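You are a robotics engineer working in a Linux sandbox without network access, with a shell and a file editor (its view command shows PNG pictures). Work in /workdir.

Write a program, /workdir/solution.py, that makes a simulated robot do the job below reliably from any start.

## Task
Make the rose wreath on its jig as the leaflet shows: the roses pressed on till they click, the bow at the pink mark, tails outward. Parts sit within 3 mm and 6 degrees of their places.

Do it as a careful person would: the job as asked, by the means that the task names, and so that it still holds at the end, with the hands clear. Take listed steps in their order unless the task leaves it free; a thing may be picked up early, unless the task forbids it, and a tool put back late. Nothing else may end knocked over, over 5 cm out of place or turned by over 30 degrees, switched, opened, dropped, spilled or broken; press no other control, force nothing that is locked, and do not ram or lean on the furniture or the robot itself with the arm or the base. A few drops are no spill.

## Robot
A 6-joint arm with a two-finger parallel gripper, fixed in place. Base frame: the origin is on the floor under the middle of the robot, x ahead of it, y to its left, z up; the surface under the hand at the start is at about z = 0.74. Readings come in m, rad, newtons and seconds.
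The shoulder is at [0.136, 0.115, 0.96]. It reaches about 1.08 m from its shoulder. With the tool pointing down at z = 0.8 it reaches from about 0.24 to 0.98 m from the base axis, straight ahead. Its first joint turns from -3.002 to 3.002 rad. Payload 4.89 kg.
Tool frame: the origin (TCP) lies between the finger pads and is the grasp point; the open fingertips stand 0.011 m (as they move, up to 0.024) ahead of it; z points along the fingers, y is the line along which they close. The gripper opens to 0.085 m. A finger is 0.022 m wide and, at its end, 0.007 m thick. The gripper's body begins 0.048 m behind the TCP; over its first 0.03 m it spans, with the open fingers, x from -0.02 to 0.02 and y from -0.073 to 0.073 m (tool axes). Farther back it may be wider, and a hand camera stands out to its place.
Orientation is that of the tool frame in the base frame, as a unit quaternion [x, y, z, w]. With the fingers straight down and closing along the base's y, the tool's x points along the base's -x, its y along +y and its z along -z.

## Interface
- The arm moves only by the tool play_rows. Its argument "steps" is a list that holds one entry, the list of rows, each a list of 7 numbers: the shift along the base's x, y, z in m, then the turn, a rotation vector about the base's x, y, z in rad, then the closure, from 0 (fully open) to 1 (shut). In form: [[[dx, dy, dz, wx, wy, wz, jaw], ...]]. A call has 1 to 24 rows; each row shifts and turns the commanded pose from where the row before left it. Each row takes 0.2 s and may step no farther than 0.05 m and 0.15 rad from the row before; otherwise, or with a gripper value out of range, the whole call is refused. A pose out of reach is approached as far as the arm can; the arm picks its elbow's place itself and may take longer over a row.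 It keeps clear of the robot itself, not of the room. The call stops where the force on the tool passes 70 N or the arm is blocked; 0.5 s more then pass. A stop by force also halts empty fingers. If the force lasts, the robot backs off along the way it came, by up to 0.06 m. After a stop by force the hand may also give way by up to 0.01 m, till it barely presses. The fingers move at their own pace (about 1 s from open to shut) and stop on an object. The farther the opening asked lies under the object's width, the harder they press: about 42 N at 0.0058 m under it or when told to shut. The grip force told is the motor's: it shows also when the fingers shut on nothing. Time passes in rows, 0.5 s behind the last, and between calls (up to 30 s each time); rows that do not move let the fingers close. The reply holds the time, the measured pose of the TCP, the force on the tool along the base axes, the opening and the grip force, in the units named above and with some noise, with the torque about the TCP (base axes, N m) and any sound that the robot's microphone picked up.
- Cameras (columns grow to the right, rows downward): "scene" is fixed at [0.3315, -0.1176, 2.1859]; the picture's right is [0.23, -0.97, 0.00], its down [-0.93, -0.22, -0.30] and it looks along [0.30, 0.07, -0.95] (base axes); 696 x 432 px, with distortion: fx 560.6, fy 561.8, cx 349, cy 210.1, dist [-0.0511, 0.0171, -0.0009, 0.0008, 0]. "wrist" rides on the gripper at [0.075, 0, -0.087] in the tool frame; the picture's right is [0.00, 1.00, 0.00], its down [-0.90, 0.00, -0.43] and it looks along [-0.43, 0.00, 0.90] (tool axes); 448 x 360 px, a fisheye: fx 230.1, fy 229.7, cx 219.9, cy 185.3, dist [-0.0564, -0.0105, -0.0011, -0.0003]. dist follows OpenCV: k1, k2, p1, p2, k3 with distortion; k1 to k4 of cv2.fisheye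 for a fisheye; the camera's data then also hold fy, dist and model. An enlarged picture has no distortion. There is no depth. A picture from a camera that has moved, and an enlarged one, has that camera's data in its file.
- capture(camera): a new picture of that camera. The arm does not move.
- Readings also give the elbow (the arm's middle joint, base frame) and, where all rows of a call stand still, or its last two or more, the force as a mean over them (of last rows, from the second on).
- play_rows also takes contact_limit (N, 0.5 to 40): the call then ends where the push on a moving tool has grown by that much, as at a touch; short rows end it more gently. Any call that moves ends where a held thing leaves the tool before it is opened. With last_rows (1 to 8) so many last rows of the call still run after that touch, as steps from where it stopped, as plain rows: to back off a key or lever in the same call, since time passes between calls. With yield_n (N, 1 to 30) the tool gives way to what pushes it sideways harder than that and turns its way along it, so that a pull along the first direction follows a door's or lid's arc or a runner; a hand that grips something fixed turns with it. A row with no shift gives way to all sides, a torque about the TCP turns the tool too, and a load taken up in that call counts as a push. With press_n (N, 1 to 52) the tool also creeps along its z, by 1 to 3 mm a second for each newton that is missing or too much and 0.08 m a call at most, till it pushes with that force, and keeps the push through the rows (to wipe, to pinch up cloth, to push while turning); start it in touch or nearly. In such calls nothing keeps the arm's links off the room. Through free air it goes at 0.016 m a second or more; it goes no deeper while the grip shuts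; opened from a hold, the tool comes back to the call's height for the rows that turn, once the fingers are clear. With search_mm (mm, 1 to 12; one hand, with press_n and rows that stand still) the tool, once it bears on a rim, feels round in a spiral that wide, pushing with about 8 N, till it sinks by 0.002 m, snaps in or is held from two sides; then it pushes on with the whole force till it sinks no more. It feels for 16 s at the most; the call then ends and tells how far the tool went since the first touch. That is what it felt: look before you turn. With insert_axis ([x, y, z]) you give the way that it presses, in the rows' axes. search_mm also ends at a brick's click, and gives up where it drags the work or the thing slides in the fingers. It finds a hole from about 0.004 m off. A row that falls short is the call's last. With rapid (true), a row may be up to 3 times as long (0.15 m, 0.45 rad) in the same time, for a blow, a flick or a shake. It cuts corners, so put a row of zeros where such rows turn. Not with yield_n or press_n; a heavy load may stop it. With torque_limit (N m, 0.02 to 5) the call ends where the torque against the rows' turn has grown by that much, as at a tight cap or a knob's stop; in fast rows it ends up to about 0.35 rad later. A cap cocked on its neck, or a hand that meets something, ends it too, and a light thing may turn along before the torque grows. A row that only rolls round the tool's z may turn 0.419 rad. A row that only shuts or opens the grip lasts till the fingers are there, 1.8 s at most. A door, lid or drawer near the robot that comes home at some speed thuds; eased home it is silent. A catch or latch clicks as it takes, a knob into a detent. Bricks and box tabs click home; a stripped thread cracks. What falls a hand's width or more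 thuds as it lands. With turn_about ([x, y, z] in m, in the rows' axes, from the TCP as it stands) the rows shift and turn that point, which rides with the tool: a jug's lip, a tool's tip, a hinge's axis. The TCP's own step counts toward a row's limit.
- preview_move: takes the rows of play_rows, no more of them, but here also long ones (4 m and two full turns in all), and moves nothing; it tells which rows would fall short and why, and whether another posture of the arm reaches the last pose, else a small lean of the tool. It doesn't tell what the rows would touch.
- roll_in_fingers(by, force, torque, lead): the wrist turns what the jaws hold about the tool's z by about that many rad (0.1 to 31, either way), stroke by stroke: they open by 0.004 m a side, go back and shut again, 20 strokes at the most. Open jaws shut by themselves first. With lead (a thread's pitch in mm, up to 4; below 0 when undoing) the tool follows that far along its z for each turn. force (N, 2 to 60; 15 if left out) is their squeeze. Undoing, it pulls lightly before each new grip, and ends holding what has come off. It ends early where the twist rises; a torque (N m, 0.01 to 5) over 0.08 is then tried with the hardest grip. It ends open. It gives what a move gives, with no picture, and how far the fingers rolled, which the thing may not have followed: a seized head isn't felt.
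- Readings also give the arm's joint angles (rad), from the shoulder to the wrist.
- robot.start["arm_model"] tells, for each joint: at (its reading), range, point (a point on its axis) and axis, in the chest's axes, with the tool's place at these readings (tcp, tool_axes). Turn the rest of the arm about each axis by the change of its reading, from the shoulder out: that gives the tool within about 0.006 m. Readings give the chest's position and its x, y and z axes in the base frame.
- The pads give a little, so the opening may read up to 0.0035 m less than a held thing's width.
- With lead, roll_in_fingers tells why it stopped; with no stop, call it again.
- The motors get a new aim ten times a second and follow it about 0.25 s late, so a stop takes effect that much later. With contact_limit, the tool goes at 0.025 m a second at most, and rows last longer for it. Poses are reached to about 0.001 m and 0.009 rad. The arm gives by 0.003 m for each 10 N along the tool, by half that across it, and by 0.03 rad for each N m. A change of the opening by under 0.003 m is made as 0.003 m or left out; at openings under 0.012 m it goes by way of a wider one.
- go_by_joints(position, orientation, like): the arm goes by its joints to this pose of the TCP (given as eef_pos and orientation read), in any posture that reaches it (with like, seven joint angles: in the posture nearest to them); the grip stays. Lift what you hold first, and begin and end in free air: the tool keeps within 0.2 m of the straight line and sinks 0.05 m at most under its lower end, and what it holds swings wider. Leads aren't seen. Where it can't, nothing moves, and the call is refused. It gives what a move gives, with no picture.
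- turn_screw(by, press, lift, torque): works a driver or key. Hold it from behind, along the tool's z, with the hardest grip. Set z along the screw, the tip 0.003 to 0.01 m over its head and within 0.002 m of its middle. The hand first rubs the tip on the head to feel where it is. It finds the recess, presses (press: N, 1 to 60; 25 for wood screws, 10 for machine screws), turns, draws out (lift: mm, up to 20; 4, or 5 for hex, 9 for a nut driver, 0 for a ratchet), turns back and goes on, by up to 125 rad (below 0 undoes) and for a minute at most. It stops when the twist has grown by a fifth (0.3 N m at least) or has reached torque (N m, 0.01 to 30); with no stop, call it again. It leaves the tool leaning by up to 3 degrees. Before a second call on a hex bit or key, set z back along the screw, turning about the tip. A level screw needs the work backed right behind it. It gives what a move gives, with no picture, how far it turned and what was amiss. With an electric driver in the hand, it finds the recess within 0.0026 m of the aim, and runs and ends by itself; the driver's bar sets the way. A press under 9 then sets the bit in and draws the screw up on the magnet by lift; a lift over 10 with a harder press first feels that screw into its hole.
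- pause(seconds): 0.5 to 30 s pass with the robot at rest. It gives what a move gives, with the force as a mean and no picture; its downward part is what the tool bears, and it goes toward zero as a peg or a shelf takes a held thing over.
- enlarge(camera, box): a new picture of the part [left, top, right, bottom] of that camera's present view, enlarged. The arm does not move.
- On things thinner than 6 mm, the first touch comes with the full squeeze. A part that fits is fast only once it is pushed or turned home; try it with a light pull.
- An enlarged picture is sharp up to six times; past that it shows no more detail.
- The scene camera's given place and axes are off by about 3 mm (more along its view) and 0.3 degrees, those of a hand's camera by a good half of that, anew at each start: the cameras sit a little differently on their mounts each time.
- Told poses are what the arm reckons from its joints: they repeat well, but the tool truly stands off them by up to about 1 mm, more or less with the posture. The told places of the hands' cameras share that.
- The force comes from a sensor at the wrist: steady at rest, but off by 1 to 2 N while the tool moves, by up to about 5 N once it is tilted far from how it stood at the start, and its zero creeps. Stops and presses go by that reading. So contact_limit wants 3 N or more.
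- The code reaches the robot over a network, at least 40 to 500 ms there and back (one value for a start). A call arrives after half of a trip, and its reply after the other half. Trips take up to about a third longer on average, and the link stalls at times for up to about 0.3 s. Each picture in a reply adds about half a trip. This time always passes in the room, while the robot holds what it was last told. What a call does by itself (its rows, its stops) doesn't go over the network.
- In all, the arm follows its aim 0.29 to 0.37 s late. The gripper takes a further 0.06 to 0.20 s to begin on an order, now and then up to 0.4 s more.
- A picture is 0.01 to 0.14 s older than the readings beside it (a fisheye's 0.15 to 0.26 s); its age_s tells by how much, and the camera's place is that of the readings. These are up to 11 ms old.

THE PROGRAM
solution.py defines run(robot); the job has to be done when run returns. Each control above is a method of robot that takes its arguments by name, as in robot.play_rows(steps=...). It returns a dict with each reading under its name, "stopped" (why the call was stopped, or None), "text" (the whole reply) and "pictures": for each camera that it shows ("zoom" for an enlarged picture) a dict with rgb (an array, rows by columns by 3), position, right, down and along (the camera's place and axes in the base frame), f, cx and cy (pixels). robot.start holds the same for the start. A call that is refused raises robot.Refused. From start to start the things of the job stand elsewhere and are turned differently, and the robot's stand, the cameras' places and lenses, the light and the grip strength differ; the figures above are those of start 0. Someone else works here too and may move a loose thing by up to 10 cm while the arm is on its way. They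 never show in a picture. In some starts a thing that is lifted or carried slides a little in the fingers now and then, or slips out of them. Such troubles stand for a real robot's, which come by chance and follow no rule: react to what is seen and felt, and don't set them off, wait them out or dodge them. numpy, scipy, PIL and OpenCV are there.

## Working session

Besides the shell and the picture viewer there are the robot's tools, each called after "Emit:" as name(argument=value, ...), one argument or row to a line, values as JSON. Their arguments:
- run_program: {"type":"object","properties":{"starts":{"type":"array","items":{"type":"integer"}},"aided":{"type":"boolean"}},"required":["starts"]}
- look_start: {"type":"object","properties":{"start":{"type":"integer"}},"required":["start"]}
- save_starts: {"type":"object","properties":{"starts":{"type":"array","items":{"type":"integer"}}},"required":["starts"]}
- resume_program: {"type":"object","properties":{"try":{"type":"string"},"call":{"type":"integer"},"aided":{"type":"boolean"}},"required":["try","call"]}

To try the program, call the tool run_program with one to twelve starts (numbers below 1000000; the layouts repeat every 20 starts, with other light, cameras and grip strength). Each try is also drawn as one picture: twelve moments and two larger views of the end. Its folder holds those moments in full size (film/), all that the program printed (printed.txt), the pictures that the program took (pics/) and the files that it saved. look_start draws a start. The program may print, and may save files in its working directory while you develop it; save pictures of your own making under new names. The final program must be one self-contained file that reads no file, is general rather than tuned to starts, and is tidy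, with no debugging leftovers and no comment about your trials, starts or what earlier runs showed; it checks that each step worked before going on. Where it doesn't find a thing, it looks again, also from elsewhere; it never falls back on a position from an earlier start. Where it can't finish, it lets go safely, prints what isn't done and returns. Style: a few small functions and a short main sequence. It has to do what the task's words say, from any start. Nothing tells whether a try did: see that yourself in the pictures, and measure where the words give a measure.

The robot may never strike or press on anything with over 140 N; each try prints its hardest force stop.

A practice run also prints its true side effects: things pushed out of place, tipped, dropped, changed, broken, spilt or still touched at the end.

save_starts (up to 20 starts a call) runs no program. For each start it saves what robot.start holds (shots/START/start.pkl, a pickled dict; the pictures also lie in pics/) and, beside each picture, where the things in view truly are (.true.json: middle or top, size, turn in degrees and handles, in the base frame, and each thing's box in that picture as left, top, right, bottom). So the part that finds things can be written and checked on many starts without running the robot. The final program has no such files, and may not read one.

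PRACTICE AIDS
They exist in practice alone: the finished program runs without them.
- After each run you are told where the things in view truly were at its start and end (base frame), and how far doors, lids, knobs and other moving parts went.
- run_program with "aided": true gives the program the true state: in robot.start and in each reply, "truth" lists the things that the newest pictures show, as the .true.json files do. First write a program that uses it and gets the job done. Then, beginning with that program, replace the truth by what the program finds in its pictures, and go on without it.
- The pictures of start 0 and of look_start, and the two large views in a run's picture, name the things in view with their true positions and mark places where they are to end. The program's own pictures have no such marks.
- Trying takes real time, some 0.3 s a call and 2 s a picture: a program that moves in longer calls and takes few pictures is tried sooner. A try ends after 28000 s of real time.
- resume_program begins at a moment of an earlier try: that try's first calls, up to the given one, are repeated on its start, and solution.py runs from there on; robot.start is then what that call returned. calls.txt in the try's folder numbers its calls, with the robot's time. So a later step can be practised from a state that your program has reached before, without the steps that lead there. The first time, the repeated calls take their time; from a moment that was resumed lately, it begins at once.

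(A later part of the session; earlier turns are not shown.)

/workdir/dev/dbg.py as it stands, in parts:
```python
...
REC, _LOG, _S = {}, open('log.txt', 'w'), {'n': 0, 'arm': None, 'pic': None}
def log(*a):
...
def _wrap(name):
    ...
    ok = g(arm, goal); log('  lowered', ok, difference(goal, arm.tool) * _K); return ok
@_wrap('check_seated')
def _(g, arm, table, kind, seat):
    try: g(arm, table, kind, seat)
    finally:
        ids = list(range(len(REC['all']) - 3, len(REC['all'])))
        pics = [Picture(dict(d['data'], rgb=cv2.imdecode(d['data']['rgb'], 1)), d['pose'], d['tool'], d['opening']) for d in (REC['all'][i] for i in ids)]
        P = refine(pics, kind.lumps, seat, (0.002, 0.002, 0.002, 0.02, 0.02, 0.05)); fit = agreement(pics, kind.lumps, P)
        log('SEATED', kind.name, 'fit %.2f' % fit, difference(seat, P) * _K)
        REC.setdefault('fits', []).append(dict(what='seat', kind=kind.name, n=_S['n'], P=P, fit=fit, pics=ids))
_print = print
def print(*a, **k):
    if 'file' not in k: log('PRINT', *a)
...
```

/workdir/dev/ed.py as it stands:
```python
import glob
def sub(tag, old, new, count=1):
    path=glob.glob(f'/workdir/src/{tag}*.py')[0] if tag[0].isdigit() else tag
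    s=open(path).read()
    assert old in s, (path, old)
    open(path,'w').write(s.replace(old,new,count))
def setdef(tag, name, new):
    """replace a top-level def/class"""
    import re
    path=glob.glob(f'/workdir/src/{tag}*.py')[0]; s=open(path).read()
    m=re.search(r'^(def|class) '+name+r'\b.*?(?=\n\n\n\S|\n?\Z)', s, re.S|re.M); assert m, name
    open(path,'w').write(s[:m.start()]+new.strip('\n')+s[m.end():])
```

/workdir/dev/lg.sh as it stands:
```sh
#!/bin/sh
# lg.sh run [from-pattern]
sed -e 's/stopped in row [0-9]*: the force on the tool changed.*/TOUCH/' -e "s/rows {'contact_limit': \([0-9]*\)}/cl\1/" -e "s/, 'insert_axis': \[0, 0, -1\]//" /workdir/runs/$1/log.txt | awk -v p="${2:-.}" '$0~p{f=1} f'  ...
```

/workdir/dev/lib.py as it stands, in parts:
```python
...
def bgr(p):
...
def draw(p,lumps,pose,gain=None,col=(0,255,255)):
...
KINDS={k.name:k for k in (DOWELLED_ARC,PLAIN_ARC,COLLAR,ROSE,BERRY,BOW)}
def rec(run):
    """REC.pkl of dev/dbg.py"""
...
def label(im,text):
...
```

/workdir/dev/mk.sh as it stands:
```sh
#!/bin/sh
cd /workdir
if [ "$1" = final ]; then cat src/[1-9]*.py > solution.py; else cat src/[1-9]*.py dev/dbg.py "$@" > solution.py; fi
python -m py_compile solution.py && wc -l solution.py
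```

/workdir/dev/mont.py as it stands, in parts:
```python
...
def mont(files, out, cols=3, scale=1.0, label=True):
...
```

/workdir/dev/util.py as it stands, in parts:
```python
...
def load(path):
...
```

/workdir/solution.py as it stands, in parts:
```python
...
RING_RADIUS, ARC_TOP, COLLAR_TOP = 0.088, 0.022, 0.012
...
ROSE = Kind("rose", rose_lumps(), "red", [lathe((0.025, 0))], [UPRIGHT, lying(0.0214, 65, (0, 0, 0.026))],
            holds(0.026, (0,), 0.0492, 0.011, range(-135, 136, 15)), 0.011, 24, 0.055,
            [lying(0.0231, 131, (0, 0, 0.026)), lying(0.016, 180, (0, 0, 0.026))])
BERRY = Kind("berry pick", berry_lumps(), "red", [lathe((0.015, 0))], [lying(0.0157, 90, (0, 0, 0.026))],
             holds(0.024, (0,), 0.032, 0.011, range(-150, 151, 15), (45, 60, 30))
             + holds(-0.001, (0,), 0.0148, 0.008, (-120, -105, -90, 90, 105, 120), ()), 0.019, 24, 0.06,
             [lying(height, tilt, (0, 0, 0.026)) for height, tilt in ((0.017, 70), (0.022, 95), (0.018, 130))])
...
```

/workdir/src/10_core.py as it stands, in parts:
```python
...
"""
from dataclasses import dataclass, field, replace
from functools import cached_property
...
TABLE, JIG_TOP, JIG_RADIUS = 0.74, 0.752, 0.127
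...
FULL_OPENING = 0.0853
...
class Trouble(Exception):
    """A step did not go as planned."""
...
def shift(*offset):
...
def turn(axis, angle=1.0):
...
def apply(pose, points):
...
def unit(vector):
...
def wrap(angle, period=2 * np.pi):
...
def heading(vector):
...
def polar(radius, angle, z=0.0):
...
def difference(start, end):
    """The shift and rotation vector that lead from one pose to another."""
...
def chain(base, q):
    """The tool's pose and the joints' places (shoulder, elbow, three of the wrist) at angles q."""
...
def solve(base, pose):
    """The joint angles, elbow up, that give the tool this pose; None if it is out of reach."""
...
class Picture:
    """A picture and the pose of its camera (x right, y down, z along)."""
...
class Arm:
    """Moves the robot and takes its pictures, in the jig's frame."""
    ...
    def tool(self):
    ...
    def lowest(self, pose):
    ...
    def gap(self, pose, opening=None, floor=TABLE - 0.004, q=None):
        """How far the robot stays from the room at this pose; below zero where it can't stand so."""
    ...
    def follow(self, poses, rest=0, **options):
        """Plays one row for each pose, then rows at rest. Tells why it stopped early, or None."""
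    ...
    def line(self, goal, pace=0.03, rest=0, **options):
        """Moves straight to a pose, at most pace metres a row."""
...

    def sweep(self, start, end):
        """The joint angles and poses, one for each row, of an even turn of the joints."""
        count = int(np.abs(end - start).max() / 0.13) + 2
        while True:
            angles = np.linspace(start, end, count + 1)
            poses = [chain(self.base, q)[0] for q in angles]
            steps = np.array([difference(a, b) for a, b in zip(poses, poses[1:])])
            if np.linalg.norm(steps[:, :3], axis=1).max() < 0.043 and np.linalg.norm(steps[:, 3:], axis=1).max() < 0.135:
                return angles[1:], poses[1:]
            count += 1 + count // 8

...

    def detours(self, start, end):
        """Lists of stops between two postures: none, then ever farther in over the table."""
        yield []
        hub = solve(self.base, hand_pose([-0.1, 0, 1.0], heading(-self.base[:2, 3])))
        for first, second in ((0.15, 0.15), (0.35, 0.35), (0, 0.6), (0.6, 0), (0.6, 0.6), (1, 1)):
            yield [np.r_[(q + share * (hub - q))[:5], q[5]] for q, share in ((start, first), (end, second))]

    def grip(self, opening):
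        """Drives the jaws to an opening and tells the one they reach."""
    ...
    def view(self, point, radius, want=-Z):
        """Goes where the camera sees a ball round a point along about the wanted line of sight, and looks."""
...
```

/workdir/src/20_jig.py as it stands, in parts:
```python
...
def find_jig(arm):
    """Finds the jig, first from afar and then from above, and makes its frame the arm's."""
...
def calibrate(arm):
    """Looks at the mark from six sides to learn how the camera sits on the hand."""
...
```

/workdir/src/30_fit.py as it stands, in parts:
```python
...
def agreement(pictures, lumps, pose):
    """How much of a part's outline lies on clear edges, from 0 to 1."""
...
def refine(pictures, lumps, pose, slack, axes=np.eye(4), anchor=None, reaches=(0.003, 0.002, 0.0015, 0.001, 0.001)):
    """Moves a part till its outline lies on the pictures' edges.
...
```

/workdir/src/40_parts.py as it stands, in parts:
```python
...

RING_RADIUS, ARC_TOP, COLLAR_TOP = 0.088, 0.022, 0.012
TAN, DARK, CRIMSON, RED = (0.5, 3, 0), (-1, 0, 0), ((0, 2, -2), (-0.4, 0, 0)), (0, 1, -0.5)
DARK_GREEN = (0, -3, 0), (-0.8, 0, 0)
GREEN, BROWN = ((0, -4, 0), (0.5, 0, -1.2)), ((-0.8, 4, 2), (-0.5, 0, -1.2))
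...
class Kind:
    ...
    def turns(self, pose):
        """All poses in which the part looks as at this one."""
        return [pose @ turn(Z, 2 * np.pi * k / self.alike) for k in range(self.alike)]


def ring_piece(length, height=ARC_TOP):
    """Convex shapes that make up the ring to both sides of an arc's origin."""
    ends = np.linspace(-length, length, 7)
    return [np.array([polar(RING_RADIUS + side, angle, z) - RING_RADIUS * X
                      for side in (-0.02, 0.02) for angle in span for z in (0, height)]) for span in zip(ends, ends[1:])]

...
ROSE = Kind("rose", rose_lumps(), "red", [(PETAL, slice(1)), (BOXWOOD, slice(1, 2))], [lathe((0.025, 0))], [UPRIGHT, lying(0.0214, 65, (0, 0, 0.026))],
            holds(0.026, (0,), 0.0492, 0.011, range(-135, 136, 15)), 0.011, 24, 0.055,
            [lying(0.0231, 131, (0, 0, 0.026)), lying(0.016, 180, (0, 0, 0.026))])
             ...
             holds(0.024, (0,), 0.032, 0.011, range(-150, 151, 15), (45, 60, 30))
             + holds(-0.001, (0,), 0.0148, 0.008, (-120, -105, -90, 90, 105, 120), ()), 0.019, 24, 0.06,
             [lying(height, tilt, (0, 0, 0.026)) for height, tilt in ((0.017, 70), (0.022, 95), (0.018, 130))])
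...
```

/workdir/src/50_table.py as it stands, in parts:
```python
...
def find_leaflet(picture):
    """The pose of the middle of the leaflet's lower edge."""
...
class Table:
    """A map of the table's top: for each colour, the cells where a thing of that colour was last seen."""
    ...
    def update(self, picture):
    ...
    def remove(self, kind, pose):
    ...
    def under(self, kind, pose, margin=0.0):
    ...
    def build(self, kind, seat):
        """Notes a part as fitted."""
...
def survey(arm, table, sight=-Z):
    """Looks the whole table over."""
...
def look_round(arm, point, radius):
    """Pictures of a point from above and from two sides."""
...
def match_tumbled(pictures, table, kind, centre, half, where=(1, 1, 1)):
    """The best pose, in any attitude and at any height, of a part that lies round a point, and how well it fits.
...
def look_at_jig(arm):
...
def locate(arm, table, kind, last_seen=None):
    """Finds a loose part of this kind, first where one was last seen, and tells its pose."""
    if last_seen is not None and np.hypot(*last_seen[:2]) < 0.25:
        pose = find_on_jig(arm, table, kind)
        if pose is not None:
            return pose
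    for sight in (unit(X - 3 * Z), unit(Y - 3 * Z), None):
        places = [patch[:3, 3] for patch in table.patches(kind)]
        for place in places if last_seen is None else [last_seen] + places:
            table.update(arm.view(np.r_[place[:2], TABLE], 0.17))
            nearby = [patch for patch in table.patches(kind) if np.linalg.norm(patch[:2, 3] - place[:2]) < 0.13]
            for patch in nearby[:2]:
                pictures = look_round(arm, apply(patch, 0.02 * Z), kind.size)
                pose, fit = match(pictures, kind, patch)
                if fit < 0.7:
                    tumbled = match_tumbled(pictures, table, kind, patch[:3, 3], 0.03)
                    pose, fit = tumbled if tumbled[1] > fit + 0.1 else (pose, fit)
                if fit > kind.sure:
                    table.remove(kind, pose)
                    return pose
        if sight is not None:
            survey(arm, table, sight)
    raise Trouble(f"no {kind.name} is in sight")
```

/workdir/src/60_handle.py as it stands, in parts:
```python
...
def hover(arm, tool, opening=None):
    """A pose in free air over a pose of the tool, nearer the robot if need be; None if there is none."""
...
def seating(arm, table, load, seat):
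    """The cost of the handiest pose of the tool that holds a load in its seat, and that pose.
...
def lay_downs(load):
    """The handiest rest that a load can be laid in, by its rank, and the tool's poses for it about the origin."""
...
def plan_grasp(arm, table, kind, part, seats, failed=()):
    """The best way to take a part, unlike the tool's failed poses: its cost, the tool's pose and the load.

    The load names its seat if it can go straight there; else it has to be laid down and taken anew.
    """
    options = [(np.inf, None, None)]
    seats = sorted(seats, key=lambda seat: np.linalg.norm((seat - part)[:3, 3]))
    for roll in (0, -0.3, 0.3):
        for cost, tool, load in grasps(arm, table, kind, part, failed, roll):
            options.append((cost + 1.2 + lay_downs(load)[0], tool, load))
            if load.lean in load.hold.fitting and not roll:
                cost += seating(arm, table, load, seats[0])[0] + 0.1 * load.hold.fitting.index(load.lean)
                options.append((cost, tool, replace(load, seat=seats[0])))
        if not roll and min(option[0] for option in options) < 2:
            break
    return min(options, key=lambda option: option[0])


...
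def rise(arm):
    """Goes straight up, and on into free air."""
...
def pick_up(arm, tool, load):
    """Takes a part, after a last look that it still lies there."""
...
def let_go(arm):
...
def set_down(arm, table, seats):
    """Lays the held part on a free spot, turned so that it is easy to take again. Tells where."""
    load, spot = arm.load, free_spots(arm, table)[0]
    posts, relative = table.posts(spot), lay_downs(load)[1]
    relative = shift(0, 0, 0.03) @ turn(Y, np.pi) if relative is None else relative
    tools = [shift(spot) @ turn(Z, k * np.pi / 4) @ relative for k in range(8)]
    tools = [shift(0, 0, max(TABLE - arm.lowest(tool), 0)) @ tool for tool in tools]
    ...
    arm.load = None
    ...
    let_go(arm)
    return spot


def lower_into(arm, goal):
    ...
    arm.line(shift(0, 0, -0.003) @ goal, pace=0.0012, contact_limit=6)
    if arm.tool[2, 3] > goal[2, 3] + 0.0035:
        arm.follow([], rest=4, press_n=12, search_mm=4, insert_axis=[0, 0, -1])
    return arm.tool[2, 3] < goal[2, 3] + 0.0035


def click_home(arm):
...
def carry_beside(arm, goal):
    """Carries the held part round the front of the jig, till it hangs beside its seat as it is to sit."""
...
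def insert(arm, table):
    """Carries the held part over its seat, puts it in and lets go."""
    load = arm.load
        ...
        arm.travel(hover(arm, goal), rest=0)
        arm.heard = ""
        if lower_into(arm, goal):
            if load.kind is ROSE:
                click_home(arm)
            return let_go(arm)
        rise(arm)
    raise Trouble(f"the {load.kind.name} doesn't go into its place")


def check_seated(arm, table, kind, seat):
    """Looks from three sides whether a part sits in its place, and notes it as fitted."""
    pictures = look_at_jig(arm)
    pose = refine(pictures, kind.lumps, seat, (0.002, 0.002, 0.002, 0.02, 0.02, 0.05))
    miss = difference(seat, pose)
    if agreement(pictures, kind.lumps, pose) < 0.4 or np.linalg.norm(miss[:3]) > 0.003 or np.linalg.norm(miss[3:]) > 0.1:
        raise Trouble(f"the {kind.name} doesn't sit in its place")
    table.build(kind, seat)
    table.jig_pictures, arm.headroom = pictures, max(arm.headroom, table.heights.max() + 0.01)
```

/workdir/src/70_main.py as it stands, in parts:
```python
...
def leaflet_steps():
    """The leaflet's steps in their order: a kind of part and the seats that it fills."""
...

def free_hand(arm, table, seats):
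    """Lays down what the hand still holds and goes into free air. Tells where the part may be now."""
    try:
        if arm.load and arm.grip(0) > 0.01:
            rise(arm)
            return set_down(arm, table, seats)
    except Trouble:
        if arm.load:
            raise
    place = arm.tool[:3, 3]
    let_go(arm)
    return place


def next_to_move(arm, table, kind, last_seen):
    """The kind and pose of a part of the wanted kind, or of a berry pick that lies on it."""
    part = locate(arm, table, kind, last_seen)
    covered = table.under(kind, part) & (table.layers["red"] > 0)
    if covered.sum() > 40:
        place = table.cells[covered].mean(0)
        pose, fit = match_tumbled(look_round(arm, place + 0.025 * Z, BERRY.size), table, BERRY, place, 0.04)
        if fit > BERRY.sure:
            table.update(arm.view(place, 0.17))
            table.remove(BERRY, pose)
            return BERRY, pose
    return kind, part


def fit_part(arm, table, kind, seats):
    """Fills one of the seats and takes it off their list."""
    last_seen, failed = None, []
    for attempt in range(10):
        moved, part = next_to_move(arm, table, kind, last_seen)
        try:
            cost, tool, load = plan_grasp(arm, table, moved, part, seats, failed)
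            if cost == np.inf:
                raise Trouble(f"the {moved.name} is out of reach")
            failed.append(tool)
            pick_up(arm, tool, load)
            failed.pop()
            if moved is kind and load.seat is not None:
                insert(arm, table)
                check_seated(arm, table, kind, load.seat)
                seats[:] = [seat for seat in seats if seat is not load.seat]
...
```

```bash
cd /workdir && cat > /tmp/q.py <<'E'
exec(open('/workdir/dev/ed.py').read())
s=open('/workdir/src/10_core.py').read()
a=s.index('    def sweep(self'); b=s.index('    def detours(self')
s=s[:a]+'''    def sweep(self, start, end, floor):
        """The joint angles and poses, row by row, of an even turn of the joints, lifted where it sags under floor."""
        count = int(np.abs(end - start).max() / 0.13) + 2
        while True:
            angles = np.linspace(start, end, count + 1)
            poses = [chain(self.base, q)[0] for q in angles]
            poses = [shift(0, 0, max(floor - self.lowest(pose), 0)) @ pose for pose in poses]
            steps = np.array([difference(a, b) for a, b in zip(poses, poses[1:])])
            if np.linalg.norm(steps.reshape(-1, 2, 3) / [[0.043], [0.135]], axis=2).max() < 1:
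                return list(zip(angles, poses))[1:]
            count += 1 + count // 8

    def travel(self, goal, rest=2):
        """Goes through free air to a pose, round the room and above all that stands on the table."""
        start, end = solve(self.base, self.aim), solve(self.base, goal)
        if end is None:
            raise Trouble("a pose is out of reach")
        start = np.delete(self.reading["joint angles"], 2) if start is None else start
        floor = min(self.headroom, self.lowest(self.aim), self.lowest(goal))
        margin = min(0.025, self.gap(self.aim, q=start) - 0.004, self.gap(goal) - 0.004)
        for stops in self.detours(start, end):
            way = [row for a, b in zip([start, *stops], [*stops, end]) for row in self.sweep(a, b, floor)]
            if all(self.gap(pose, q=q if self.lowest(pose) > floor + 1e-6 else None) > margin for q, pose in way):
                if self.follow([pose for _, pose in way], rest):
                    raise Trouble("the arm was stopped on its way")
                return
        raise Trouble("there is no clear way to a pose")

'''+s[b:]
open('/workdir/src/10_core.py','w').write(s)

sub('60','''    if arm.tool[2, 3] > goal[2, 3] + 0.0035:
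        arm.follow([], rest=4, press_n=12, search_mm=4, insert_axis=[0, 0, -1])
    return arm.tool[2, 3] < goal[2, 3] + 0.0035
''','''    if arm.tool[2, 3] > goal[2, 3] + 0.0035:
        arm.follow([], rest=4, press_n=12, search_mm=4, insert_axis=[0, 0, -1])
    miss = (arm.tool - goal)[:3, 3]
    return miss[2] < 0.45 * load.kind.plunge and np.hypot(*miss[:2]) < 0.005
''')
E
python /tmp/q.py; sed -n '/^def lower_into/,$p' src/60_handle.py | head -5
```

```text
def lower_into(arm, goal):
    """Lowers the held part into its seat, feeling for it if it meets the rim. Tells whether it went in."""
    load = arm.load
    above = shift(0, 0, load.kind.plunge + 0.004) @ goal
    arm.line(above, pace=0.01, rest=2)
```

```bash
cd /workdir && cat > /tmp/q.py <<'E'
exec(open('/workdir/dev/ed.py').read())
sub('10','from dataclasses import','from contextlib import suppress\nfrom dataclasses import')
sub('40','''        return [pose @ turn(Z, 2 * np.pi * k / self.alike) for k in range(self.alike)]
''','''        return [pose @ turn(Z, 2 * np.pi * k / self.alike) for k in range(self.alike)]

    def sits(self, pose, seat):
        """Whether a part at this pose sits in a seat."""
        miss = difference(seat, pose)
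        spin = 0 if self.alike == ROUND else wrap(heading(pose[:3, 0]) - heading(seat[:3, 0]), 2 * np.pi / self.alike)
        return np.linalg.norm(miss[:3]) < 0.0027 and np.hypot(np.hypot(*pose[:2, 2]), spin) < 0.09 and pose[2, 2] > 0
''')
sub('40','RING_RADIUS, ARC_TOP, COLLAR_TOP = 0.088, 0.022, 0.012\n','RING_RADIUS, ARC_TOP, COLLAR_TOP = 0.088, 0.022, 0.012\nROUND = 24                      # the turns that stand for those of a round part\n')
sub('40','0.011, 24, 0.055','0.011, ROUND, 0.055'); sub('40','0.019, 24, 0.06','0.019, ROUND, 0.06')
sub('40','''        miss = difference(seat, pose)
        spin''','''        spin''')
sub('40','''        return np.linalg.norm(miss[:3]) < 0.0027 and np.hypot(np.hypot(*pose[:2, 2]), spin) < 0.09 and pose[2, 2] > 0
''','''        return np.linalg.norm((pose - seat)[:3, 3]) < 0.0028 and np.hypot(np.arccos(min(pose[2, 2], 1)), spin) < 0.09
''')
setdef('60','check_seated','''
def check_seated(arm, kind, seat):
    """Looks from three sides whether a part sits in its seat."""
    pictures = look_at_jig(arm)
    pose = refine(pictures, kind.lumps, seat, (0.002, 0.002, 0.002, 0.02, 0.02, 0.05))
    return pictures, agreement(pictures, kind.lumps, pose) > 0.4 and kind.sits(pose, seat)
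''')
sub('60','''            options.append((cost + 1.2 + lay_downs(load)[0], tool, load))
            if load.lean in load.hold.fitting and not roll:''','''            options.append((cost + 1.2 + lay_downs(load)[0], tool, load))
            if seats and load.lean in load.hold.fitting and not roll:''')
s=open('/workdir/src/70_main.py').read()
a=s.index('def free_hand(')
s=s[:a]+'''def free_hand(arm, table, seats):
    """Lays down what the hand still holds and goes into free air. Tells where the part may be now."""
    with suppress(Trouble):
        if arm.load and arm.grip(0) > 0.01:
            rise(arm)
            return set_down(arm, table, seats)
    with suppress(Trouble):
        if arm.load:
            arm.line(shift(0, 0, TABLE - arm.lowest(arm.tool)) @ arm.tool, pace=0.003, contact_limit=4)
    place = arm.tool[:3, 3]
    let_go(arm)
    return place


def uncover(arm, table, kind, part):
    """Moves aside a berry pick that lies on a part, and tells whether there was one."""
    covered = table.under(kind, part) & (table.layers["red"] > 0)
    if kind is BERRY or covered.sum() < 40:
        return False
    place = table.cells[covered].mean(0)
    berry, fit = match_tumbled(look_round(arm, place + 0.025 * Z, BERRY.size), table, BERRY, place, 0.04)
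    if fit > BERRY.sure:
        table.update(arm.view(place, 0.17))
        table.remove(BERRY, berry)
        move_part(arm, table, BERRY, berry, [], [])
        survey(arm, table)
    return fit > BERRY.sure


def move_part(arm, table, kind, part, seats, failed):
    """Takes a part to one of the seats, or else to a spot from where it is easier to take. Tells where it is then."""
    cost, tool, load = plan_grasp(arm, table, kind, part, seats, failed)
    if cost == np.inf:
        raise Trouble(f"the {kind.name} is out of reach")
    failed.append(tool)
    pick_up(arm, tool, load)
    failed.pop()
    if load.seat is None:
        return None, set_down(arm, table, seats)
    insert(arm, table)
    return load.seat, load.seat[:3, 3]
'''
open('/tmp/draft.py','w').write(s)
E
echo
```

```text
(no output)
```

```bash
cd /workdir && cat > /tmp/q.py <<'E'
exec(open('/workdir/dev/ed.py').read())
sub('10','from dataclasses import','from contextlib import suppress\nfrom dataclasses import')
sub('40','''        return [pose @ turn(Z, 2 * np.pi * k / self.alike) for k in range(self.alike)]
''','''        return [pose @ turn(Z, 2 * np.pi * k / self.alike) for k in range(self.alike)]

    def sits(self, pose, seat):
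        """Whether a part at this pose sits in a seat."""
        spin = 0 if self.alike == ROUND else wrap(heading(pose[:3, 0]) - heading(seat[:3, 0]), 2 * np.pi / self.alike)
        return np.linalg.norm((pose - seat)[:3, 3]) < 0.0028 and np.hypot(np.arccos(min(pose[2, 2], 1)), spin) < 0.09
''')
sub('40','RING_RADIUS, ARC_TOP, COLLAR_TOP = 0.088, 0.022, 0.012\n','RING_RADIUS, ARC_TOP, COLLAR_TOP = 0.088, 0.022, 0.012\nROUND = 24                      # in so many turns a round part is tried\n')
sub('40','0.011, 24, 0.055','0.011, ROUND, 0.055'); sub('40','0.019, 24, 0.06','0.019, ROUND, 0.06')
setdef('60','check_seated','''
def check_seated(arm, table, kind, seat):
    """Looks, if need be more closely, whether a part sits in a seat, and if so notes it as fitted."""
    def shown(pictures):
        pose = refine(pictures, kind.lumps, seat, (0.002, 0.002, 0.002, 0.02, 0.02, 0.05))
        return agreement(pictures, kind.lumps, pose) > 0.45 and kind.sits(pose, seat)

    overview = look_at_jig(arm)
    if not (shown(overview) or shown(look_round(arm, apply(seat, 0.015 * Z), kind.size))):
        return False
    table.build(kind, seat)
    table.jig_pictures, arm.headroom = overview, max(arm.headroom, table.heights.max() + 0.01)
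    return True
''')
sub('60','if load.lean in load.hold.fitting and not roll:','if seats and load.lean in load.hold.fitting and not roll:')
sub('60','''so that it is easy to take again. Tells where."""''','''so that it is easy to take again. Tells its pose."""''')
sub('60','''    let_go(arm)
    return spot
''','''    let_go(arm)
    return tool @ load.pose
''')
sub('60','''puts it in and lets go."""''','''puts it in and lets go. Tells its pose."""''')
sub('60','''        arm.heard = ""
''','')
sub('60','''            return let_go(arm)
''','''            let_go(arm)
            return part
''')
sub('50','''            for patch in nearby[:2]:''','''            for patch in sorted(nearby[:3], key=lambda patch: np.linalg.norm(patch[:2, 3] - place[:2]))[:2]:''')
s=open('/workdir/src/70_main.py').read()
a=s.index('def free_hand(')
s=s[:a]+'''def free_hand(arm, table, seats):
    """Lays down what the hand still holds and goes into free air. Tells where the part may be now."""
    with suppress(Trouble):
        if arm.load and arm.grip(0) > 0.01:
            rise(arm)
            return set_down(arm, table, seats)[:3, 3]
        arm.load = None
    with suppress(Trouble):
        if arm.load:
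            arm.line(shift(0, 0, TABLE - arm.lowest(arm.tool)) @ arm.tool, pace=0.003, contact_limit=4)
    place = arm.tool[:3, 3]
    let_go(arm)
    return place


def uncover(arm, table, kind, part):
    """Moves aside a berry pick that lies on a part, and tells whether there was one."""
    covered = table.under(kind, part) & (table.layers["red"] > 0)
    if kind is BERRY or covered.sum() < 40:
        return False
    place = table.cells[covered].mean(0)
    berry, fit = match_tumbled(look_round(arm, place + 0.025 * Z, BERRY.size), table, BERRY, place, 0.04)
    if fit > BERRY.sure:
        place_part(arm, table, BERRY, [], apply(berry, 0.025 * Z))
    return fit > BERRY.sure


def move_part(arm, table, kind, part, seats, failed):
    """Takes a part to a seat or, where it can't go straight there, to a free spot. Tells its new pose."""
    cost, tool, load = plan_grasp(arm, table, kind, part, seats, failed)
    if cost == np.inf:
        raise Trouble(f"the {kind.name} is out of reach")
    failed.append(tool)
    pick_up(arm, tool, load)
    failed.pop()
    return set_down(arm, table, seats) if load.seat is None else insert(arm, table)


def seat_taken(arm, kind, part, seats):
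    """The number of the seat that a part at this pose fills, or None. A rose must also have clicked."""
    if kind is not ROSE or "snap" in arm.heard:
        return next((number for number, seat in enumerate(seats) if kind.sits(part, seat)), None)


def place_part(arm, table, kind, seats, last_seen=None):
    """Fills one of the seats and takes it off their list; with no seats, moves a part aside."""
    failed, arm.heard = [], ""
    for attempt in range(12):
        try:
            part = locate(arm, table, kind, last_seen)
            if seat_taken(arm, kind, part, seats) is None and not uncover(arm, table, kind, part):
                part = move_part(arm, table, kind, part, seats, failed)
            last_seen, number = part[:3, 3], seat_taken(arm, kind, part, seats)
            if not seats:
                return table.update(arm.view(last_seen, 0.17))
            if number is not None and check_seated(arm, table, kind, seats[number]):
                return seats.pop(number)
        except (Trouble, arm.robot.Refused) as trouble:
            print(f"Trying again: {trouble}.")
            last_seen = free_hand(arm, table, seats)
    raise Trouble(f"the {kind.name} can't be put in its place")


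def run(robot):
    arm, steps = Arm(robot), leaflet_steps()
    try:
        find_jig(arm)
        calibrate(arm)
        arm.leaflets = [find_leaflet(arm.view(np.array([0.22, 0, 0.8]), 0.33, unit(5 * X - 8 * Z)))]
        table = Table(arm.leaflets)
        table.jig_pictures = look_at_jig(arm)
        survey(arm, table)
        for kind, seats in steps:
            while seats:
                place_part(arm, table, kind, seats)
        print("The wreath is made.")
    except (Trouble, robot.Refused) as trouble:
        print(f"Stopped: {trouble}. Not fitted: {', '.join(kind.name for kind, seats in steps for _ in seats)}.")
'''
open('/workdir/src/70_main.py','w').write(s)
s=open('/workdir/dev/dbg.py').read()
a=s.index("@_wrap('check_seated')"); b=s.index('_print = print')
s=s[:a]+'''@_wrap('check_seated')
def _(g, arm, table, kind, seat):
    first = len(REC['all']); ok = g(arm, table, kind, seat)
    for k in range(first, len(REC['all']), 3):
        ids = list(range(k, k + 3))
        pics = [Picture(dict(d['data'], rgb=cv2.imdecode(d['data']['rgb'], 1)), d['pose'], d['tool'], d['opening']) for d in (REC['all'][i] for i in ids)]
        P = refine(pics, kind.lumps, seat, (0.002, 0.002, 0.002, 0.02, 0.02, 0.05)); fit = agreement(pics, kind.lumps, P)
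        log('SEATED' if ok else 'NOT SEATED', kind.name, 'fit %.2f' % fit, difference(seat, P) * _K)
        REC.setdefault('fits', []).append(dict(what='seat', kind=kind.name, n=_S['n'], P=P, fit=fit, pics=ids))
    return ok
'''+s[b:]
open('/workdir/dev/dbg.py','w').write(s)
E
python /tmp/q.py; cat > dev/drop.py <<'E'


# ======== development harness: lets parts fall on purpose, to practise finding them again
@_wrap('insert')
def _(g, arm, table):
    key = len(table.built); kind = arm.load.kind
    seed = int(abs(arm.robot.start['joint angles'][0]) * 1000) + key + SEED; rng = np.random.default_rng(seed)
    done = _S.setdefault('dropped', {}); done[key] = done.get(key, 0) + 1
    if done[key] > 1 or kind.name not in DROP_KINDS: return g(arm, table)
    goal = seating(arm, table, arm.load, arm.load.seat)[1]
    carry_beside(arm, goal); above = hover(arm, goal)
    if rng.random() < ON_JIG: end = shift(*rng.normal(size=2) * 0.025, 0) @ above
    else: end = shift(*(polar(0.25, rng.uniform(1.6, 4.7)) - above[:3, 3])[:2], 0) @ above
    d = polar(1, rng.uniform(0, 6.3)) * rng.uniform(0.01, 0.04)
    if min(arm.gap(shift(k * d) @ end) for k in range(-3, 2)) < 0.01: d = d * 0
    if arm.gap(end) < 0.01: end = above
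    arm.travel(shift(-3 * d) @ end); arm.load = None
    rot = arm.to_jig[:3, :3].T; rows = [[*map(float, rot @ d), 0, 0, 0, 1.0 if k < 1 else 0.0] for k in range(4)]
    arm.reading = arm.robot.play_rows(steps=[rows]); arm.aim = arm.tool; arm.opening = FULL_OPENING
    log('DROPPED', kind.name, end[:3, 3] * 1000)
    raise Trouble('dropped on purpose')
@_wrap('place_part')
def _(g, arm, table, kind, seats, *a):
    try: return g(arm, table, kind, seats, *a)
    except Trouble as t:
        log('GAVE UP', t); _S['gave'] = _S.get('gave', 0) + 1
        if _S['gave'] > 1 or not seats: raise
        table.jig_pictures = look_at_jig(arm); seats.pop(); table.built.append(table.built[-1])
_print = lambda *a, _p=_print, **k: None if 'file' not in k and 'on purpose' in str(a) else _p(*a, **k)
DROP_KINDS = ['dowelled arc', 'plain arc', 'leaf collar', 'rose', 'berry pick', 'bow']; ON_JIG = 0.6; SEED = 0
E
dev/mk.sh dev/drop.py
```

```text
1549 solution.py
```

Emit:
run_program(
  starts=[14,7],
  aided=true,
)

```text
start 14: the program ran to its end; ended at 12128 s after 4746 calls; force stops 0; side effects: none; picture: runs/014_start14/film.png
truly, at the start (base frame, m): dowelled boxwood arc middle [0.58, -0.107, 0.763], turned 14.0 degrees; plain boxwood arc middle [0.596, -0.381, 0.751], turned -95.0 degrees; dowelled boxwood arc middle [0.177, -0.627, 0.763], turned -139.0 degrees; plain boxwood arc middle [0.251, -0.526, 0.751], turned 35.0 degrees; leaf collar middle [0.625, -0.58, 0.746], turned -140.0 degrees; leaf collar middle [0.72, -0.474, 0.748], turned 143.0 degrees; leaf collar middle [0.383, -0.785, 0.746], turned -117.0 degrees; leaf collar middle [0.319, -0.931, 0.746], turned 75.0 degrees; berry pick middle [0.801, -0.515, 0.756], turned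 -72.0 degrees; berry pick middle [0.742, -0.48, 0.761], turned 121.0 degrees; bow pick middle [0.217, -0.83, 0.773], turned -138.0 degrees; rose head middle [0.339, -0.452, 0.761], turned 24.0 degrees; rose head middle [0.704, -0.28, 0.761], turned -142.0 degrees; rose head middle [0.07, -0.718, 0.761], turned 138.0 degrees; rose head middle [0.048, -0.83, 0.761], turned 123.0 degrees; bow block middle [0.23, -0.845, 0.754], turned -138.0 degrees
truly, at the end (base frame, m): dowelled boxwood arc middle [0.421, -0.267, 0.756], turned -100.0 degrees; plain boxwood arc middle [0.519, -0.66, 0.763], turned -44.0 degrees; dowelled boxwood arc middle [0.415, -0.661, 0.775], turned -135.0 degrees; plain boxwood arc middle [0.417, -0.557, 0.763], turned 134.0 degrees; leaf collar middle [0.376, -0.606, 0.78], turned 153.0 degrees; leaf collar middle [0.469, -0.693, 0.78], turned 76.0 degrees; leaf collar middle [0.619, -0.588, 0.748], turned 39.0 degrees; leaf collar middle [0.589, -0.517, 0.748], turned 63.0 degrees; berry pick middle [0.801, -0.515, 0.756], turned -72.0 degrees; berry pick middle [0.481, -0.115, 0.756], turned 46.0 degrees; bow pick middle [0.21, -0.845, 0.773], turned -87.0 degrees; rose head middle [0.467, -0.697, 0.807], turned 28.0 degrees; rose head middle [0.631, -0.503, 0.761], turned 173.0 degrees; rose head middle [0.28, -0.426, 0.761], turned -168.0 degrees; rose head middle [0.379, -0.608, 0.807], turned 65.0 degrees; bow block middle [0.23, -0.845, 0.754], turned -138.0 degrees
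Trying again: no dowelled arc is in sight.
Trying again: no dowelled arc is in sight.
Trying again: no dowelled arc is in sight.
Trying again: no dowelled arc is in sight.
Trying again: no dowelled arc is in sight.
Trying again: no dowelled arc is in sight.
Trying again: no dowelled arc is in sight.
Trying again: no dowelled arc is in sight.
Trying again: no dowelled arc is in sight.
Trying again: no dowelled arc is in sight.
Trying again: no dowelled arc is in sight.
Trying again: the leaf collar has slipped out.
Trying again: the rose has slipped out.
Trying again: the rose doesn't click.
Trying again: the rose doesn't click.
Trying again: the rose doesn't click.
Trying again: the rose doesn't click.
Trying again: the rose doesn't click.
Trying again: the rose doesn't click.
Trying again: the rose doesn't click.
Trying again: the fingers can't get round the rose.
Trying again: the fingers can't get round the rose.
Trying again: the fingers can't get round the rose.
Trying again: the fingers can't get round the rose.
Trying again: the fingers can't get round the rose.
Trying again: the rose has slipped out.
Trying again: the fingers can't get round the rose.
Trying again: the fingers can't get round the rose.
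Trying again: the fingers can't get round the rose.
Trying again: the rose doesn't click.
Stopped: the rose can't be put in its place. Not fitted: rose, rose, berry pick, berry pick, bow.

start 7: the program ran to its end; ended at 2939 s after 1377 calls; force stops 0; side effects: none; picture: runs/014_start7/film.png
truly, at the start (base frame, m): dowelled boxwood arc middle [0.491, 0.071, 0.763], turned 91.0 degrees; plain boxwood arc middle [0.727, 0.193, 0.751], turned 13.0 degrees; dowelled boxwood arc middle [0.452, -0.266, 0.763], turned 135.0 degrees; plain boxwood arc middle [0.735, -0.345, 0.751], turned 1.0 degrees; leaf collar middle [0.559, -0.102, 0.746], turned 111.0 degrees; leaf collar middle [0.852, 0.211, 0.746], turned -71.0 degrees; leaf collar middle [0.868, -0.305, 0.746], turned -40.0 degrees; leaf collar middle [0.933, -0.442, 0.746], turned 6.0 degrees; berry pick middle [0.89, 0.392, 0.756], turned -159.0 degrees; berry pick middle [0.676, 0.398, 0.756], turned -133.0 degrees; bow pick middle [0.934, -0.553, 0.773], turned -67.0 degrees; rose head middle [0.582, 0.289, 0.761], turned 92.0 degrees; rose head middle [1.034, 0.199, 0.761], turned -54.0 degrees; rose head middle [0.621, -0.492, 0.761], turned -149.0 degrees; rose head middle [0.705, -0.504, 0.761], turned -56.0 degrees
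truly, at the end (base frame, m): dowelled boxwood arc middle [0.76, -0.026, 0.775], turned 90.0 degrees; plain boxwood arc middle [0.833, -0.1, 0.763], turned 0.0 degrees; dowelled boxwood arc middle [0.759, -0.174, 0.775], turned -90.0 degrees; plain boxwood arc middle [0.686, -0.1, 0.763], turned 180.0 degrees; leaf collar middle [0.698, -0.166, 0.78], turned -67.0 degrees; leaf collar middle [0.826, -0.038, 0.78], turned -20.0 degrees; leaf collar middle [0.697, -0.041, 0.78], turned -96.0 degrees; leaf collar middle [0.826, -0.163, 0.78], turned -13.0 degrees; berry pick middle [0.759, -0.189, 0.784], turned -108.0 degrees; berry pick middle [0.759, -0.011, 0.784], turned -15.0 degrees; bow pick middle [0.651, -0.1, 0.779], turned -90.0 degrees; rose head middle [0.697, -0.037, 0.807], turned -164.0 degrees; rose head middle [0.822, -0.037, 0.807], turned 171.0 degrees; rose head middle [0.677, -0.251, 0.761], turned -84.0 degrees; rose head middle [0.822, -0.163, 0.807], turned -94.0 degrees; leaflet middle [1.024, -0.1, 0.873], turned -90.0 degrees
Trying again: the dowelled arc has moved.
Trying again: the fingers can't get round the rose.
The wreath is made.
```

```bash
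cd /workdir; W=170 dev/lg.sh 014_start7 | grep -E 'DROPPED|tumbled|PRINT|SEATED|GAVE|pick |leant|snap' | sed -e 's/array//' -e 's/ q \[.*//' | cut -c1-165
```

```text
  41 t  89 tumbled  dowelled arc (-18.4 -215.3 744.3) yaw 19 tilt 4 fit 0.45 ('true', ([-307.2, -165.6,  763. ]), 'tilt', 0)
  47 t 107 tumbled  dowelled arc (-6.7 -236.9 750.2) yaw 0 tilt 13 fit 0.26 ('true', ([-307.2, -165.6,  763. ]), 'tilt', 0)
  55 t 128 pick dowelled arc direct w39 l0 lean 1
  72 t 162 DROPPED dowelled arc [   9.5 -117.   843.3]
  72 t 162 PRINT Trying again: dropped on purpose.
  81 t 179 tumbled JIG dowelled arc (66.3 -143.3 744.9) yaw -69 tilt 8 fit 0.73 ('true', ([  63.8, -131.6,  768. ]), 'tilt', 9)
  87 t 197 pick dowelled arc direct w39 l0 lean 8
 117 t 250 SEATED dowelled arc fit 0.83 [ 0.3  0.1  1.   0.1 -0.1 -0.2]
 125 t 267 pick dowelled arc direct w39 l0 lean 1
 139 t 292 DROPPED dowelled arc [ -0.5  74.8 843.1]
 139 t 292 PRINT Trying again: dropped on purpose.
 148 t 309 tumbled JIG dowelled arc (9.8 50.7 752.4) yaw 83 tilt 3 fit 0.84 ('true', ([  7.8,  37.4, 775. ]), 'tilt', 0)
 154 t 327 pick dowelled arc direct w39 l0 lean 0
 157 t 333 PRINT Trying again: the dowelled arc has moved.
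 166 t 351 tumbled JIG dowelled arc (-6.4 25.3 752.4) yaw 81 tilt 3 fit 0.83 ('true', ([ -8.2,  12.4, 775. ]), 'tilt', 0)
 172 t 369 pick dowelled arc direct w39 l0 lean 2
 200 t 421 SEATED dowelled arc fit 0.81 [ 0.5  0.2  0.7 -0.2 -0.3 -0.2]
 208 t 440 pick plain arc direct w39 l0 lean 0
 221 t 470 DROPPED plain arc [-163.5   28.8  843.1]
 221 t 470 PRINT Trying again: dropped on purpose.
 230 t 488 tumbled JIG plain arc (-140.9 83.2 745.7) yaw 174 tilt 11 fit 0.84 ('true', ([-129.2,   83.4,  758. ]), 'tilt', 10)
 236 t 506 pick plain arc direct w39 l0 lean 11
 270 t 570 SEATED plain arc fit 0.62 [-0.2 -0.1  0.6  0.1  0.1 -0.1]
 278 t 587 pick plain arc direct w39 l0 lean 0
 291 t 614 DROPPED plain arc [-210.6  134.6  843.8]
 291 t 614 PRINT Trying again: dropped on purpose.
 300 t 632 tumbled JIG plain arc False fit 0.00 ('true', ([-74.2,   0.4, 763. ]), 'tilt', 0)
 308 t 650 pick plain arc direct w39 l0 lean 1
 333 t 705 SEATED plain arc fit 0.57 [-0.   0.5  1.  -0.  -0.1  0.3]
 341 t 721 pick leaf collar direct w21 l0 lean 0
 352 t 745 DROPPED leaf collar [ -90.2 -233.2  847.4]
 352 t 745 PRINT Trying again: dropped on purpose.
 363 t 766 pick leaf collar direct w21 l0 lean 0
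 391 t 821 SEATED leaf collar fit 0.64 [ 0.7  0.9  0.7 -0.4 -0.   0. ]
 400 t 843 pick leaf collar STAGE w21 l24 lean 24
 425 t 898 pick leaf collar direct w21 l0 lean 0
 437 t 921 DROPPED leaf collar [ 62.5 -65.8 847.9]
 437 t 921 PRINT Trying again: dropped on purpose.
 446 t 938 tumbled JIG leaf collar (94.6 -118.1 743.7) yaw -126 tilt 11 fit 0.54 ('true', ([  97.8, -121.6,  748. ]), 'tilt', 11)
 452 t 957 pick leaf collar direct w21 l0 lean 12
 476 t1006 SEATED leaf collar fit 0.59 [-0.4  0.4  0.7 -0.2 -0.5 -0.3]
 484 t1023 pick leaf collar direct w21 l0 lean 0
 500 t1052 DROPPED leaf collar [ 80.9  37.7 847.9]
 500 t1052 PRINT Trying again: dropped on purpose.
 509 t1070 tumbled JIG leaf collar (131.6 72.2 743.4) yaw 113 tilt 11 fit 0.46 ('true', ([134.8,  70.4, 749. ]), 'tilt', 12)
 515 t1090 pick leaf collar direct w21 l0 lean 12
 539 t1141 SEATED leaf collar fit 0.60 [-0.1  0.2  0.7  0.3 -0.  -0. ]
 549 t1168 pick leaf collar direct w21 l0 lean 0
 562 t1199 DROPPED leaf collar [-59.2 242.9 847.9]
 562 t1199 PRINT Trying again: dropped on purpose.
 572 t1220 tumbled JIG leaf collar False fit 0.00 ('true', ([ 65.8,  61.4, 780. ]), 'tilt', 0)
 580 t1236 pick leaf collar direct w21 l0 lean 0
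 610 t1298 SEATED leaf collar fit 0.66 [ 0.8 -0.3  0.5  0.7  0.3  0.2]
 618 t1314 pick rose direct w49 l0 lean 1
 631 t1340 DROPPED rose [-43.6 -63.3 857.3]
 631 t1340 PRINT Trying again: dropped on purpose.
 640 t1358 tumbled JIG rose (-29.0 -93.5 772.4) yaw 113 tilt 0 fit 0.70 ('true', ([-30.2, -93.6, 795. ]), 'tilt', 0)
 646 t1374 pick rose direct w49 l0 lean 2
 667 t1411    rows {'press_n': 25} z 822.0 F [-1.7  1.8 25.4] o 49.3 heard: snap
 676 t1433 SEATED rose fit 0.73 [ 0.6  0.7 -0.2  0.2  0.1  0.1]
 685 t1458 pick rose direct w49 l0 lean 1
 696 t1481 DROPPED rose [ 48.2 -47.2 884.5]
 696 t1481 PRINT Trying again: dropped on purpose.
 705 t1498 tumbled JIG rose False fit 0.00 ('true', ([ -72.2, -215.6,  761. ]), 'tilt', 59)
 715 t1521 pick rose direct w49 l0 lean 1
 729 t1549    cl6 z 823.1 F [-0.2  0.6  0. ] o 48.4 heard: snap | TOUCH
 739 t1575 SEATED rose fit 0.73 [ 0.4  0.5 -0.6  0.3  0.4 -0. ]
 748 t1598 pick rose STAGE w49 l30 lean 30
 775 t1655 pick rose direct w49 l0 lean 1
 791 t1684 DROPPED rose [ 31.6 126.9 881.6]
 791 t1684 PRINT Trying again: dropped on purpose.
 800 t1701 tumbled JIG rose False fit 0.00 ('true', ([ -72.2, -215.6,  761. ]), 'tilt', 59)
 808 t1718 pick rose STAGE w49 l120 lean 59
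 836 t1778 pick rose direct w49 l0 lean 63
 852 t1811    rows {'press_n': 25} z 821.8 F [-3.   1.3 24.7] o 49.6 heard: snap
 862 t1834 SEATED rose fit 0.67 [ 1.7 -0.4 -0.1 -0.4 -0.1 -0.1]
 870 t1848 tumbled  rose False fit 0.00 ('true', ([ 63.8,  62.4, 807. ]), 'tilt', 0)
 878 t1861 tumbled  rose False fit 0.00 ('true', ([-61.2,  63.4, 807. ]), 'tilt', 0)
 896 t1900 tumbled  rose False fit 0.00 ('true', ([ 63.8,  62.4, 807. ]), 'tilt', 0)
 904 t1913 tumbled  rose False fit 0.00 ('true', ([-61.2,  63.4, 807. ]), 'tilt', 0)
 912 t1932 pick rose direct w49 l0 lean 62
 928 t1963 DROPPED rose [ 81.7 -34.1 881.5]
 928 t1963 PRINT Trying again: dropped on purpose.
 937 t1980 tumbled JIG rose (-1.1 -46.8 759.6) yaw 14 tilt 58 fit 0.53 ('true', ([-16.2, -34.6, 773. ]), 'tilt', 59)
 943 t1997 pick rose direct w49 l0 lean 59
 952 t2013 PRINT Trying again: the fingers can't get round the rose.
 962 t2034 tumbled JIG rose (-2.0 -45.2 764.1) yaw 14 tilt 61 fit 0.53 ('true', ([-14.2, -32.6, 773. ]), 'tilt', 60)
 968 t2052 pick rose STAGE w49 l-45 lean 27
 994 t2106 pick rose direct w49 l0 lean 1
1014 t2142    rows {'press_n': 25} z 823.1 F [-2.8  2.7 23.4] o 49.6 heard: snap
1024 t2164 SEATED rose fit 0.68 [ 1.5 -0.7  0.2 -0.1  0.4  0.1]
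1032 t2177 match berry pick (130.1 485.3 773.2) yaw -78 tilt 130 fit 0.64
1032 t2177 tumbled  berry pick (134.8 482.6 756.2) yaw 21 tilt 90 fit 0.71 ('true', ([130.8, 492.4, 756. ]), 'tilt', 90)
1032 t2177 pick berry pick STAGE w32 l150 lean 20
1060 t2242 match berry pick (-186.5 361.6 755.2) yaw 21 tilt 89 fit 0.89
1060 t2242 pick berry pick direct w32 l45 lean 44
1076 t2275 DROPPED berry pick [ -3.7  93.6 898.2]
1076 t2275 PRINT Trying again: dropped on purpose.
1085 t2294 tumbled JIG berry pick False fit 0.00 ('true', ([-364.2,  107.4,  756. ]), 'tilt', 90)
1095 t2311 match berry pick (-75.1 491.6 755.5) yaw 144 tilt 89 fit 0.88
1095 t2311 pick berry pick STAGE w15 l120 lean 31
1122 t2370 match berry pick (-195.2 360.8 755.5) yaw 29 tilt 89 fit 0.91
1122 t2370 pick berry pick direct w32 l45 lean 44
1151 t2432 SEATED berry pick fit 0.65 [ 0.5  1.1 -0.7 -0.1 -0.  -0.1]
1171 t2477 match berry pick (-356.7 114.0 755.2) yaw -155 tilt 89 fit 0.87
1171 t2477 pick berry pick direct w32 l45 lean 46
1184 t2512 DROPPED berry pick [-218.2 -122.   897.4]
1184 t2512 PRINT Trying again: dropped on purpose.
1194 t2533 tumbled JIG berry pick False fit 0.00 ('true', ([ -0.2,  89.4, 784. ]), 'tilt', 0)
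1202 t2551 match berry pick (-79.7 -135.6 777.2) yaw -15 tilt 130 fit 0.16
1202 t2551 tumbled  berry pick False fit 0.00 ('true', ([-272.2,    5.4,  765. ]), 'tilt', 135)
1208 t2565 match berry pick (-270.5 12.4 771.7) yaw 82 tilt 135 fit 0.88
1208 t2565 pick berry pick STAGE w32 l135 lean 1
1233 t2622 match berry pick (-278.4 18.4 755.2) yaw -64 tilt 89 fit 0.87
1233 t2622 pick berry pick direct w32 l45 lean 44
1261 t2684 SEATED berry pick fit 0.63 [-0.2 -0.7  0.   0.2 -0.   0. ]
1269 t2698 pick bow STAGE w22 l45 lean 45
1294 t2752 pick bow direct w22 l0 lean 28
1306 t2778 DROPPED bow [-83.9   6.8 908.7]
1306 t2778 PRINT Trying again: dropped on purpose.
1315 t2796 tumbled JIG bow (-153.2 -5.5 760.9) yaw -176 tilt 32 fit 0.28 ('true', ([-146.2,   -2.6,  760. ]), 'tilt', 39)
1323 t2821 pick bow STAGE w72 l-45 lean 6
1345 t2869 tumbled JIG bow False fit 0.00 ('true', ([-260.2,    1.4,  753. ]), 'tilt', 28)
1353 t2885 pick bow direct w22 l0 lean 28
1377 t2938 SEATED bow fit 0.73 [-0.   0.3  0.5 -0.  -1.6 -0.5]
1377 t2938 PRINT The wreath is made.
```

```bash
cd /workdir && W=200 dev/lg.sh 014_start7 | awk '$1>=928 && $1<=994' | cut -c1-190; cat > /tmp/q.py <<'E'
exec(open('/workdir/dev/lib.py').read())
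R=rec('014_start7'); ims=[]
for f in R['fits']:
    if f['what'] in ('seat','jig') and 850<f['n']<1100 or f['n']==1315:
        for i in f['pics'][:2]:
            p=R['pics'][i]; im=draw(p,KINDS[f['kind']].lumps,f['P']) if f['P'] is not None else bgr(p); ims.append(label(im,'%d %s'%(f['n'],f['what'])))
mont(ims,'/tmp/a.png',4,0.75)
E
python /tmp/q.py
```

```text
 928 t1963 DROPPED rose [ 81.7 -34.1 881.5]
 928 t1963 PRINT Trying again: dropped on purpose.
 937 t1980 tumbled JIG rose (-1.1 -46.8 759.6) yaw 14 tilt 58 fit 0.53 ('true', array([-16.2, -34.6, 773. ]), 'tilt', 59)
 943 t1997 plan cost 2.21
 943 t1997 pick rose direct w49 l0 lean 59 q [-14.  54. 112. 222. 112.  39.]
 952 t2011    cl6 z 803.0 F [-1.6  4.5 -0.5] o 69.7 TOUCH
 952 t2013 PRINT Trying again: the fingers can't get round the rose.
 954 t2014    rows {} z 835.8 F [-1.   1.8 -0.9] o 85.1 heard: pop
 962 t2034 tumbled JIG rose (-2.0 -45.2 764.1) yaw 14 tilt 61 fit 0.53 ('true', array([-14.2, -32.6, 773. ]), 'tilt', 60)
 968 t2052 plan cost 2.53
 968 t2052 pick rose STAGE w49 l-45 lean 27 q [-12.  44.  89. 138. 117.  14.]
 975 t2062    cl6 z 791.5 F [-0.9  1.2  1.3] o 67.2 
 979 t2071   load o 49.6 fit 0.87 -> 0.93 [-0.3  0.5  0.1  0.1 -0.1  0.5]
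 979 t2071      true in hand [ 1.1  0.7 20.4] yaw -104.0 tilt 60 tool yaw 59
 982 t2080    cl4 z 775.7 F [-1.1  1.9  1.9] o 49.6 TOUCH
 994 t2106 match rose (-229.0 -120.1 739.6) yaw 12 tilt 1 fit 0.93
 994 t2106 plan cost 0.02
 994 t2106 pick rose direct w49 l0 lean 1 q [-40.  26. 121. 147.  90.   8.]
```

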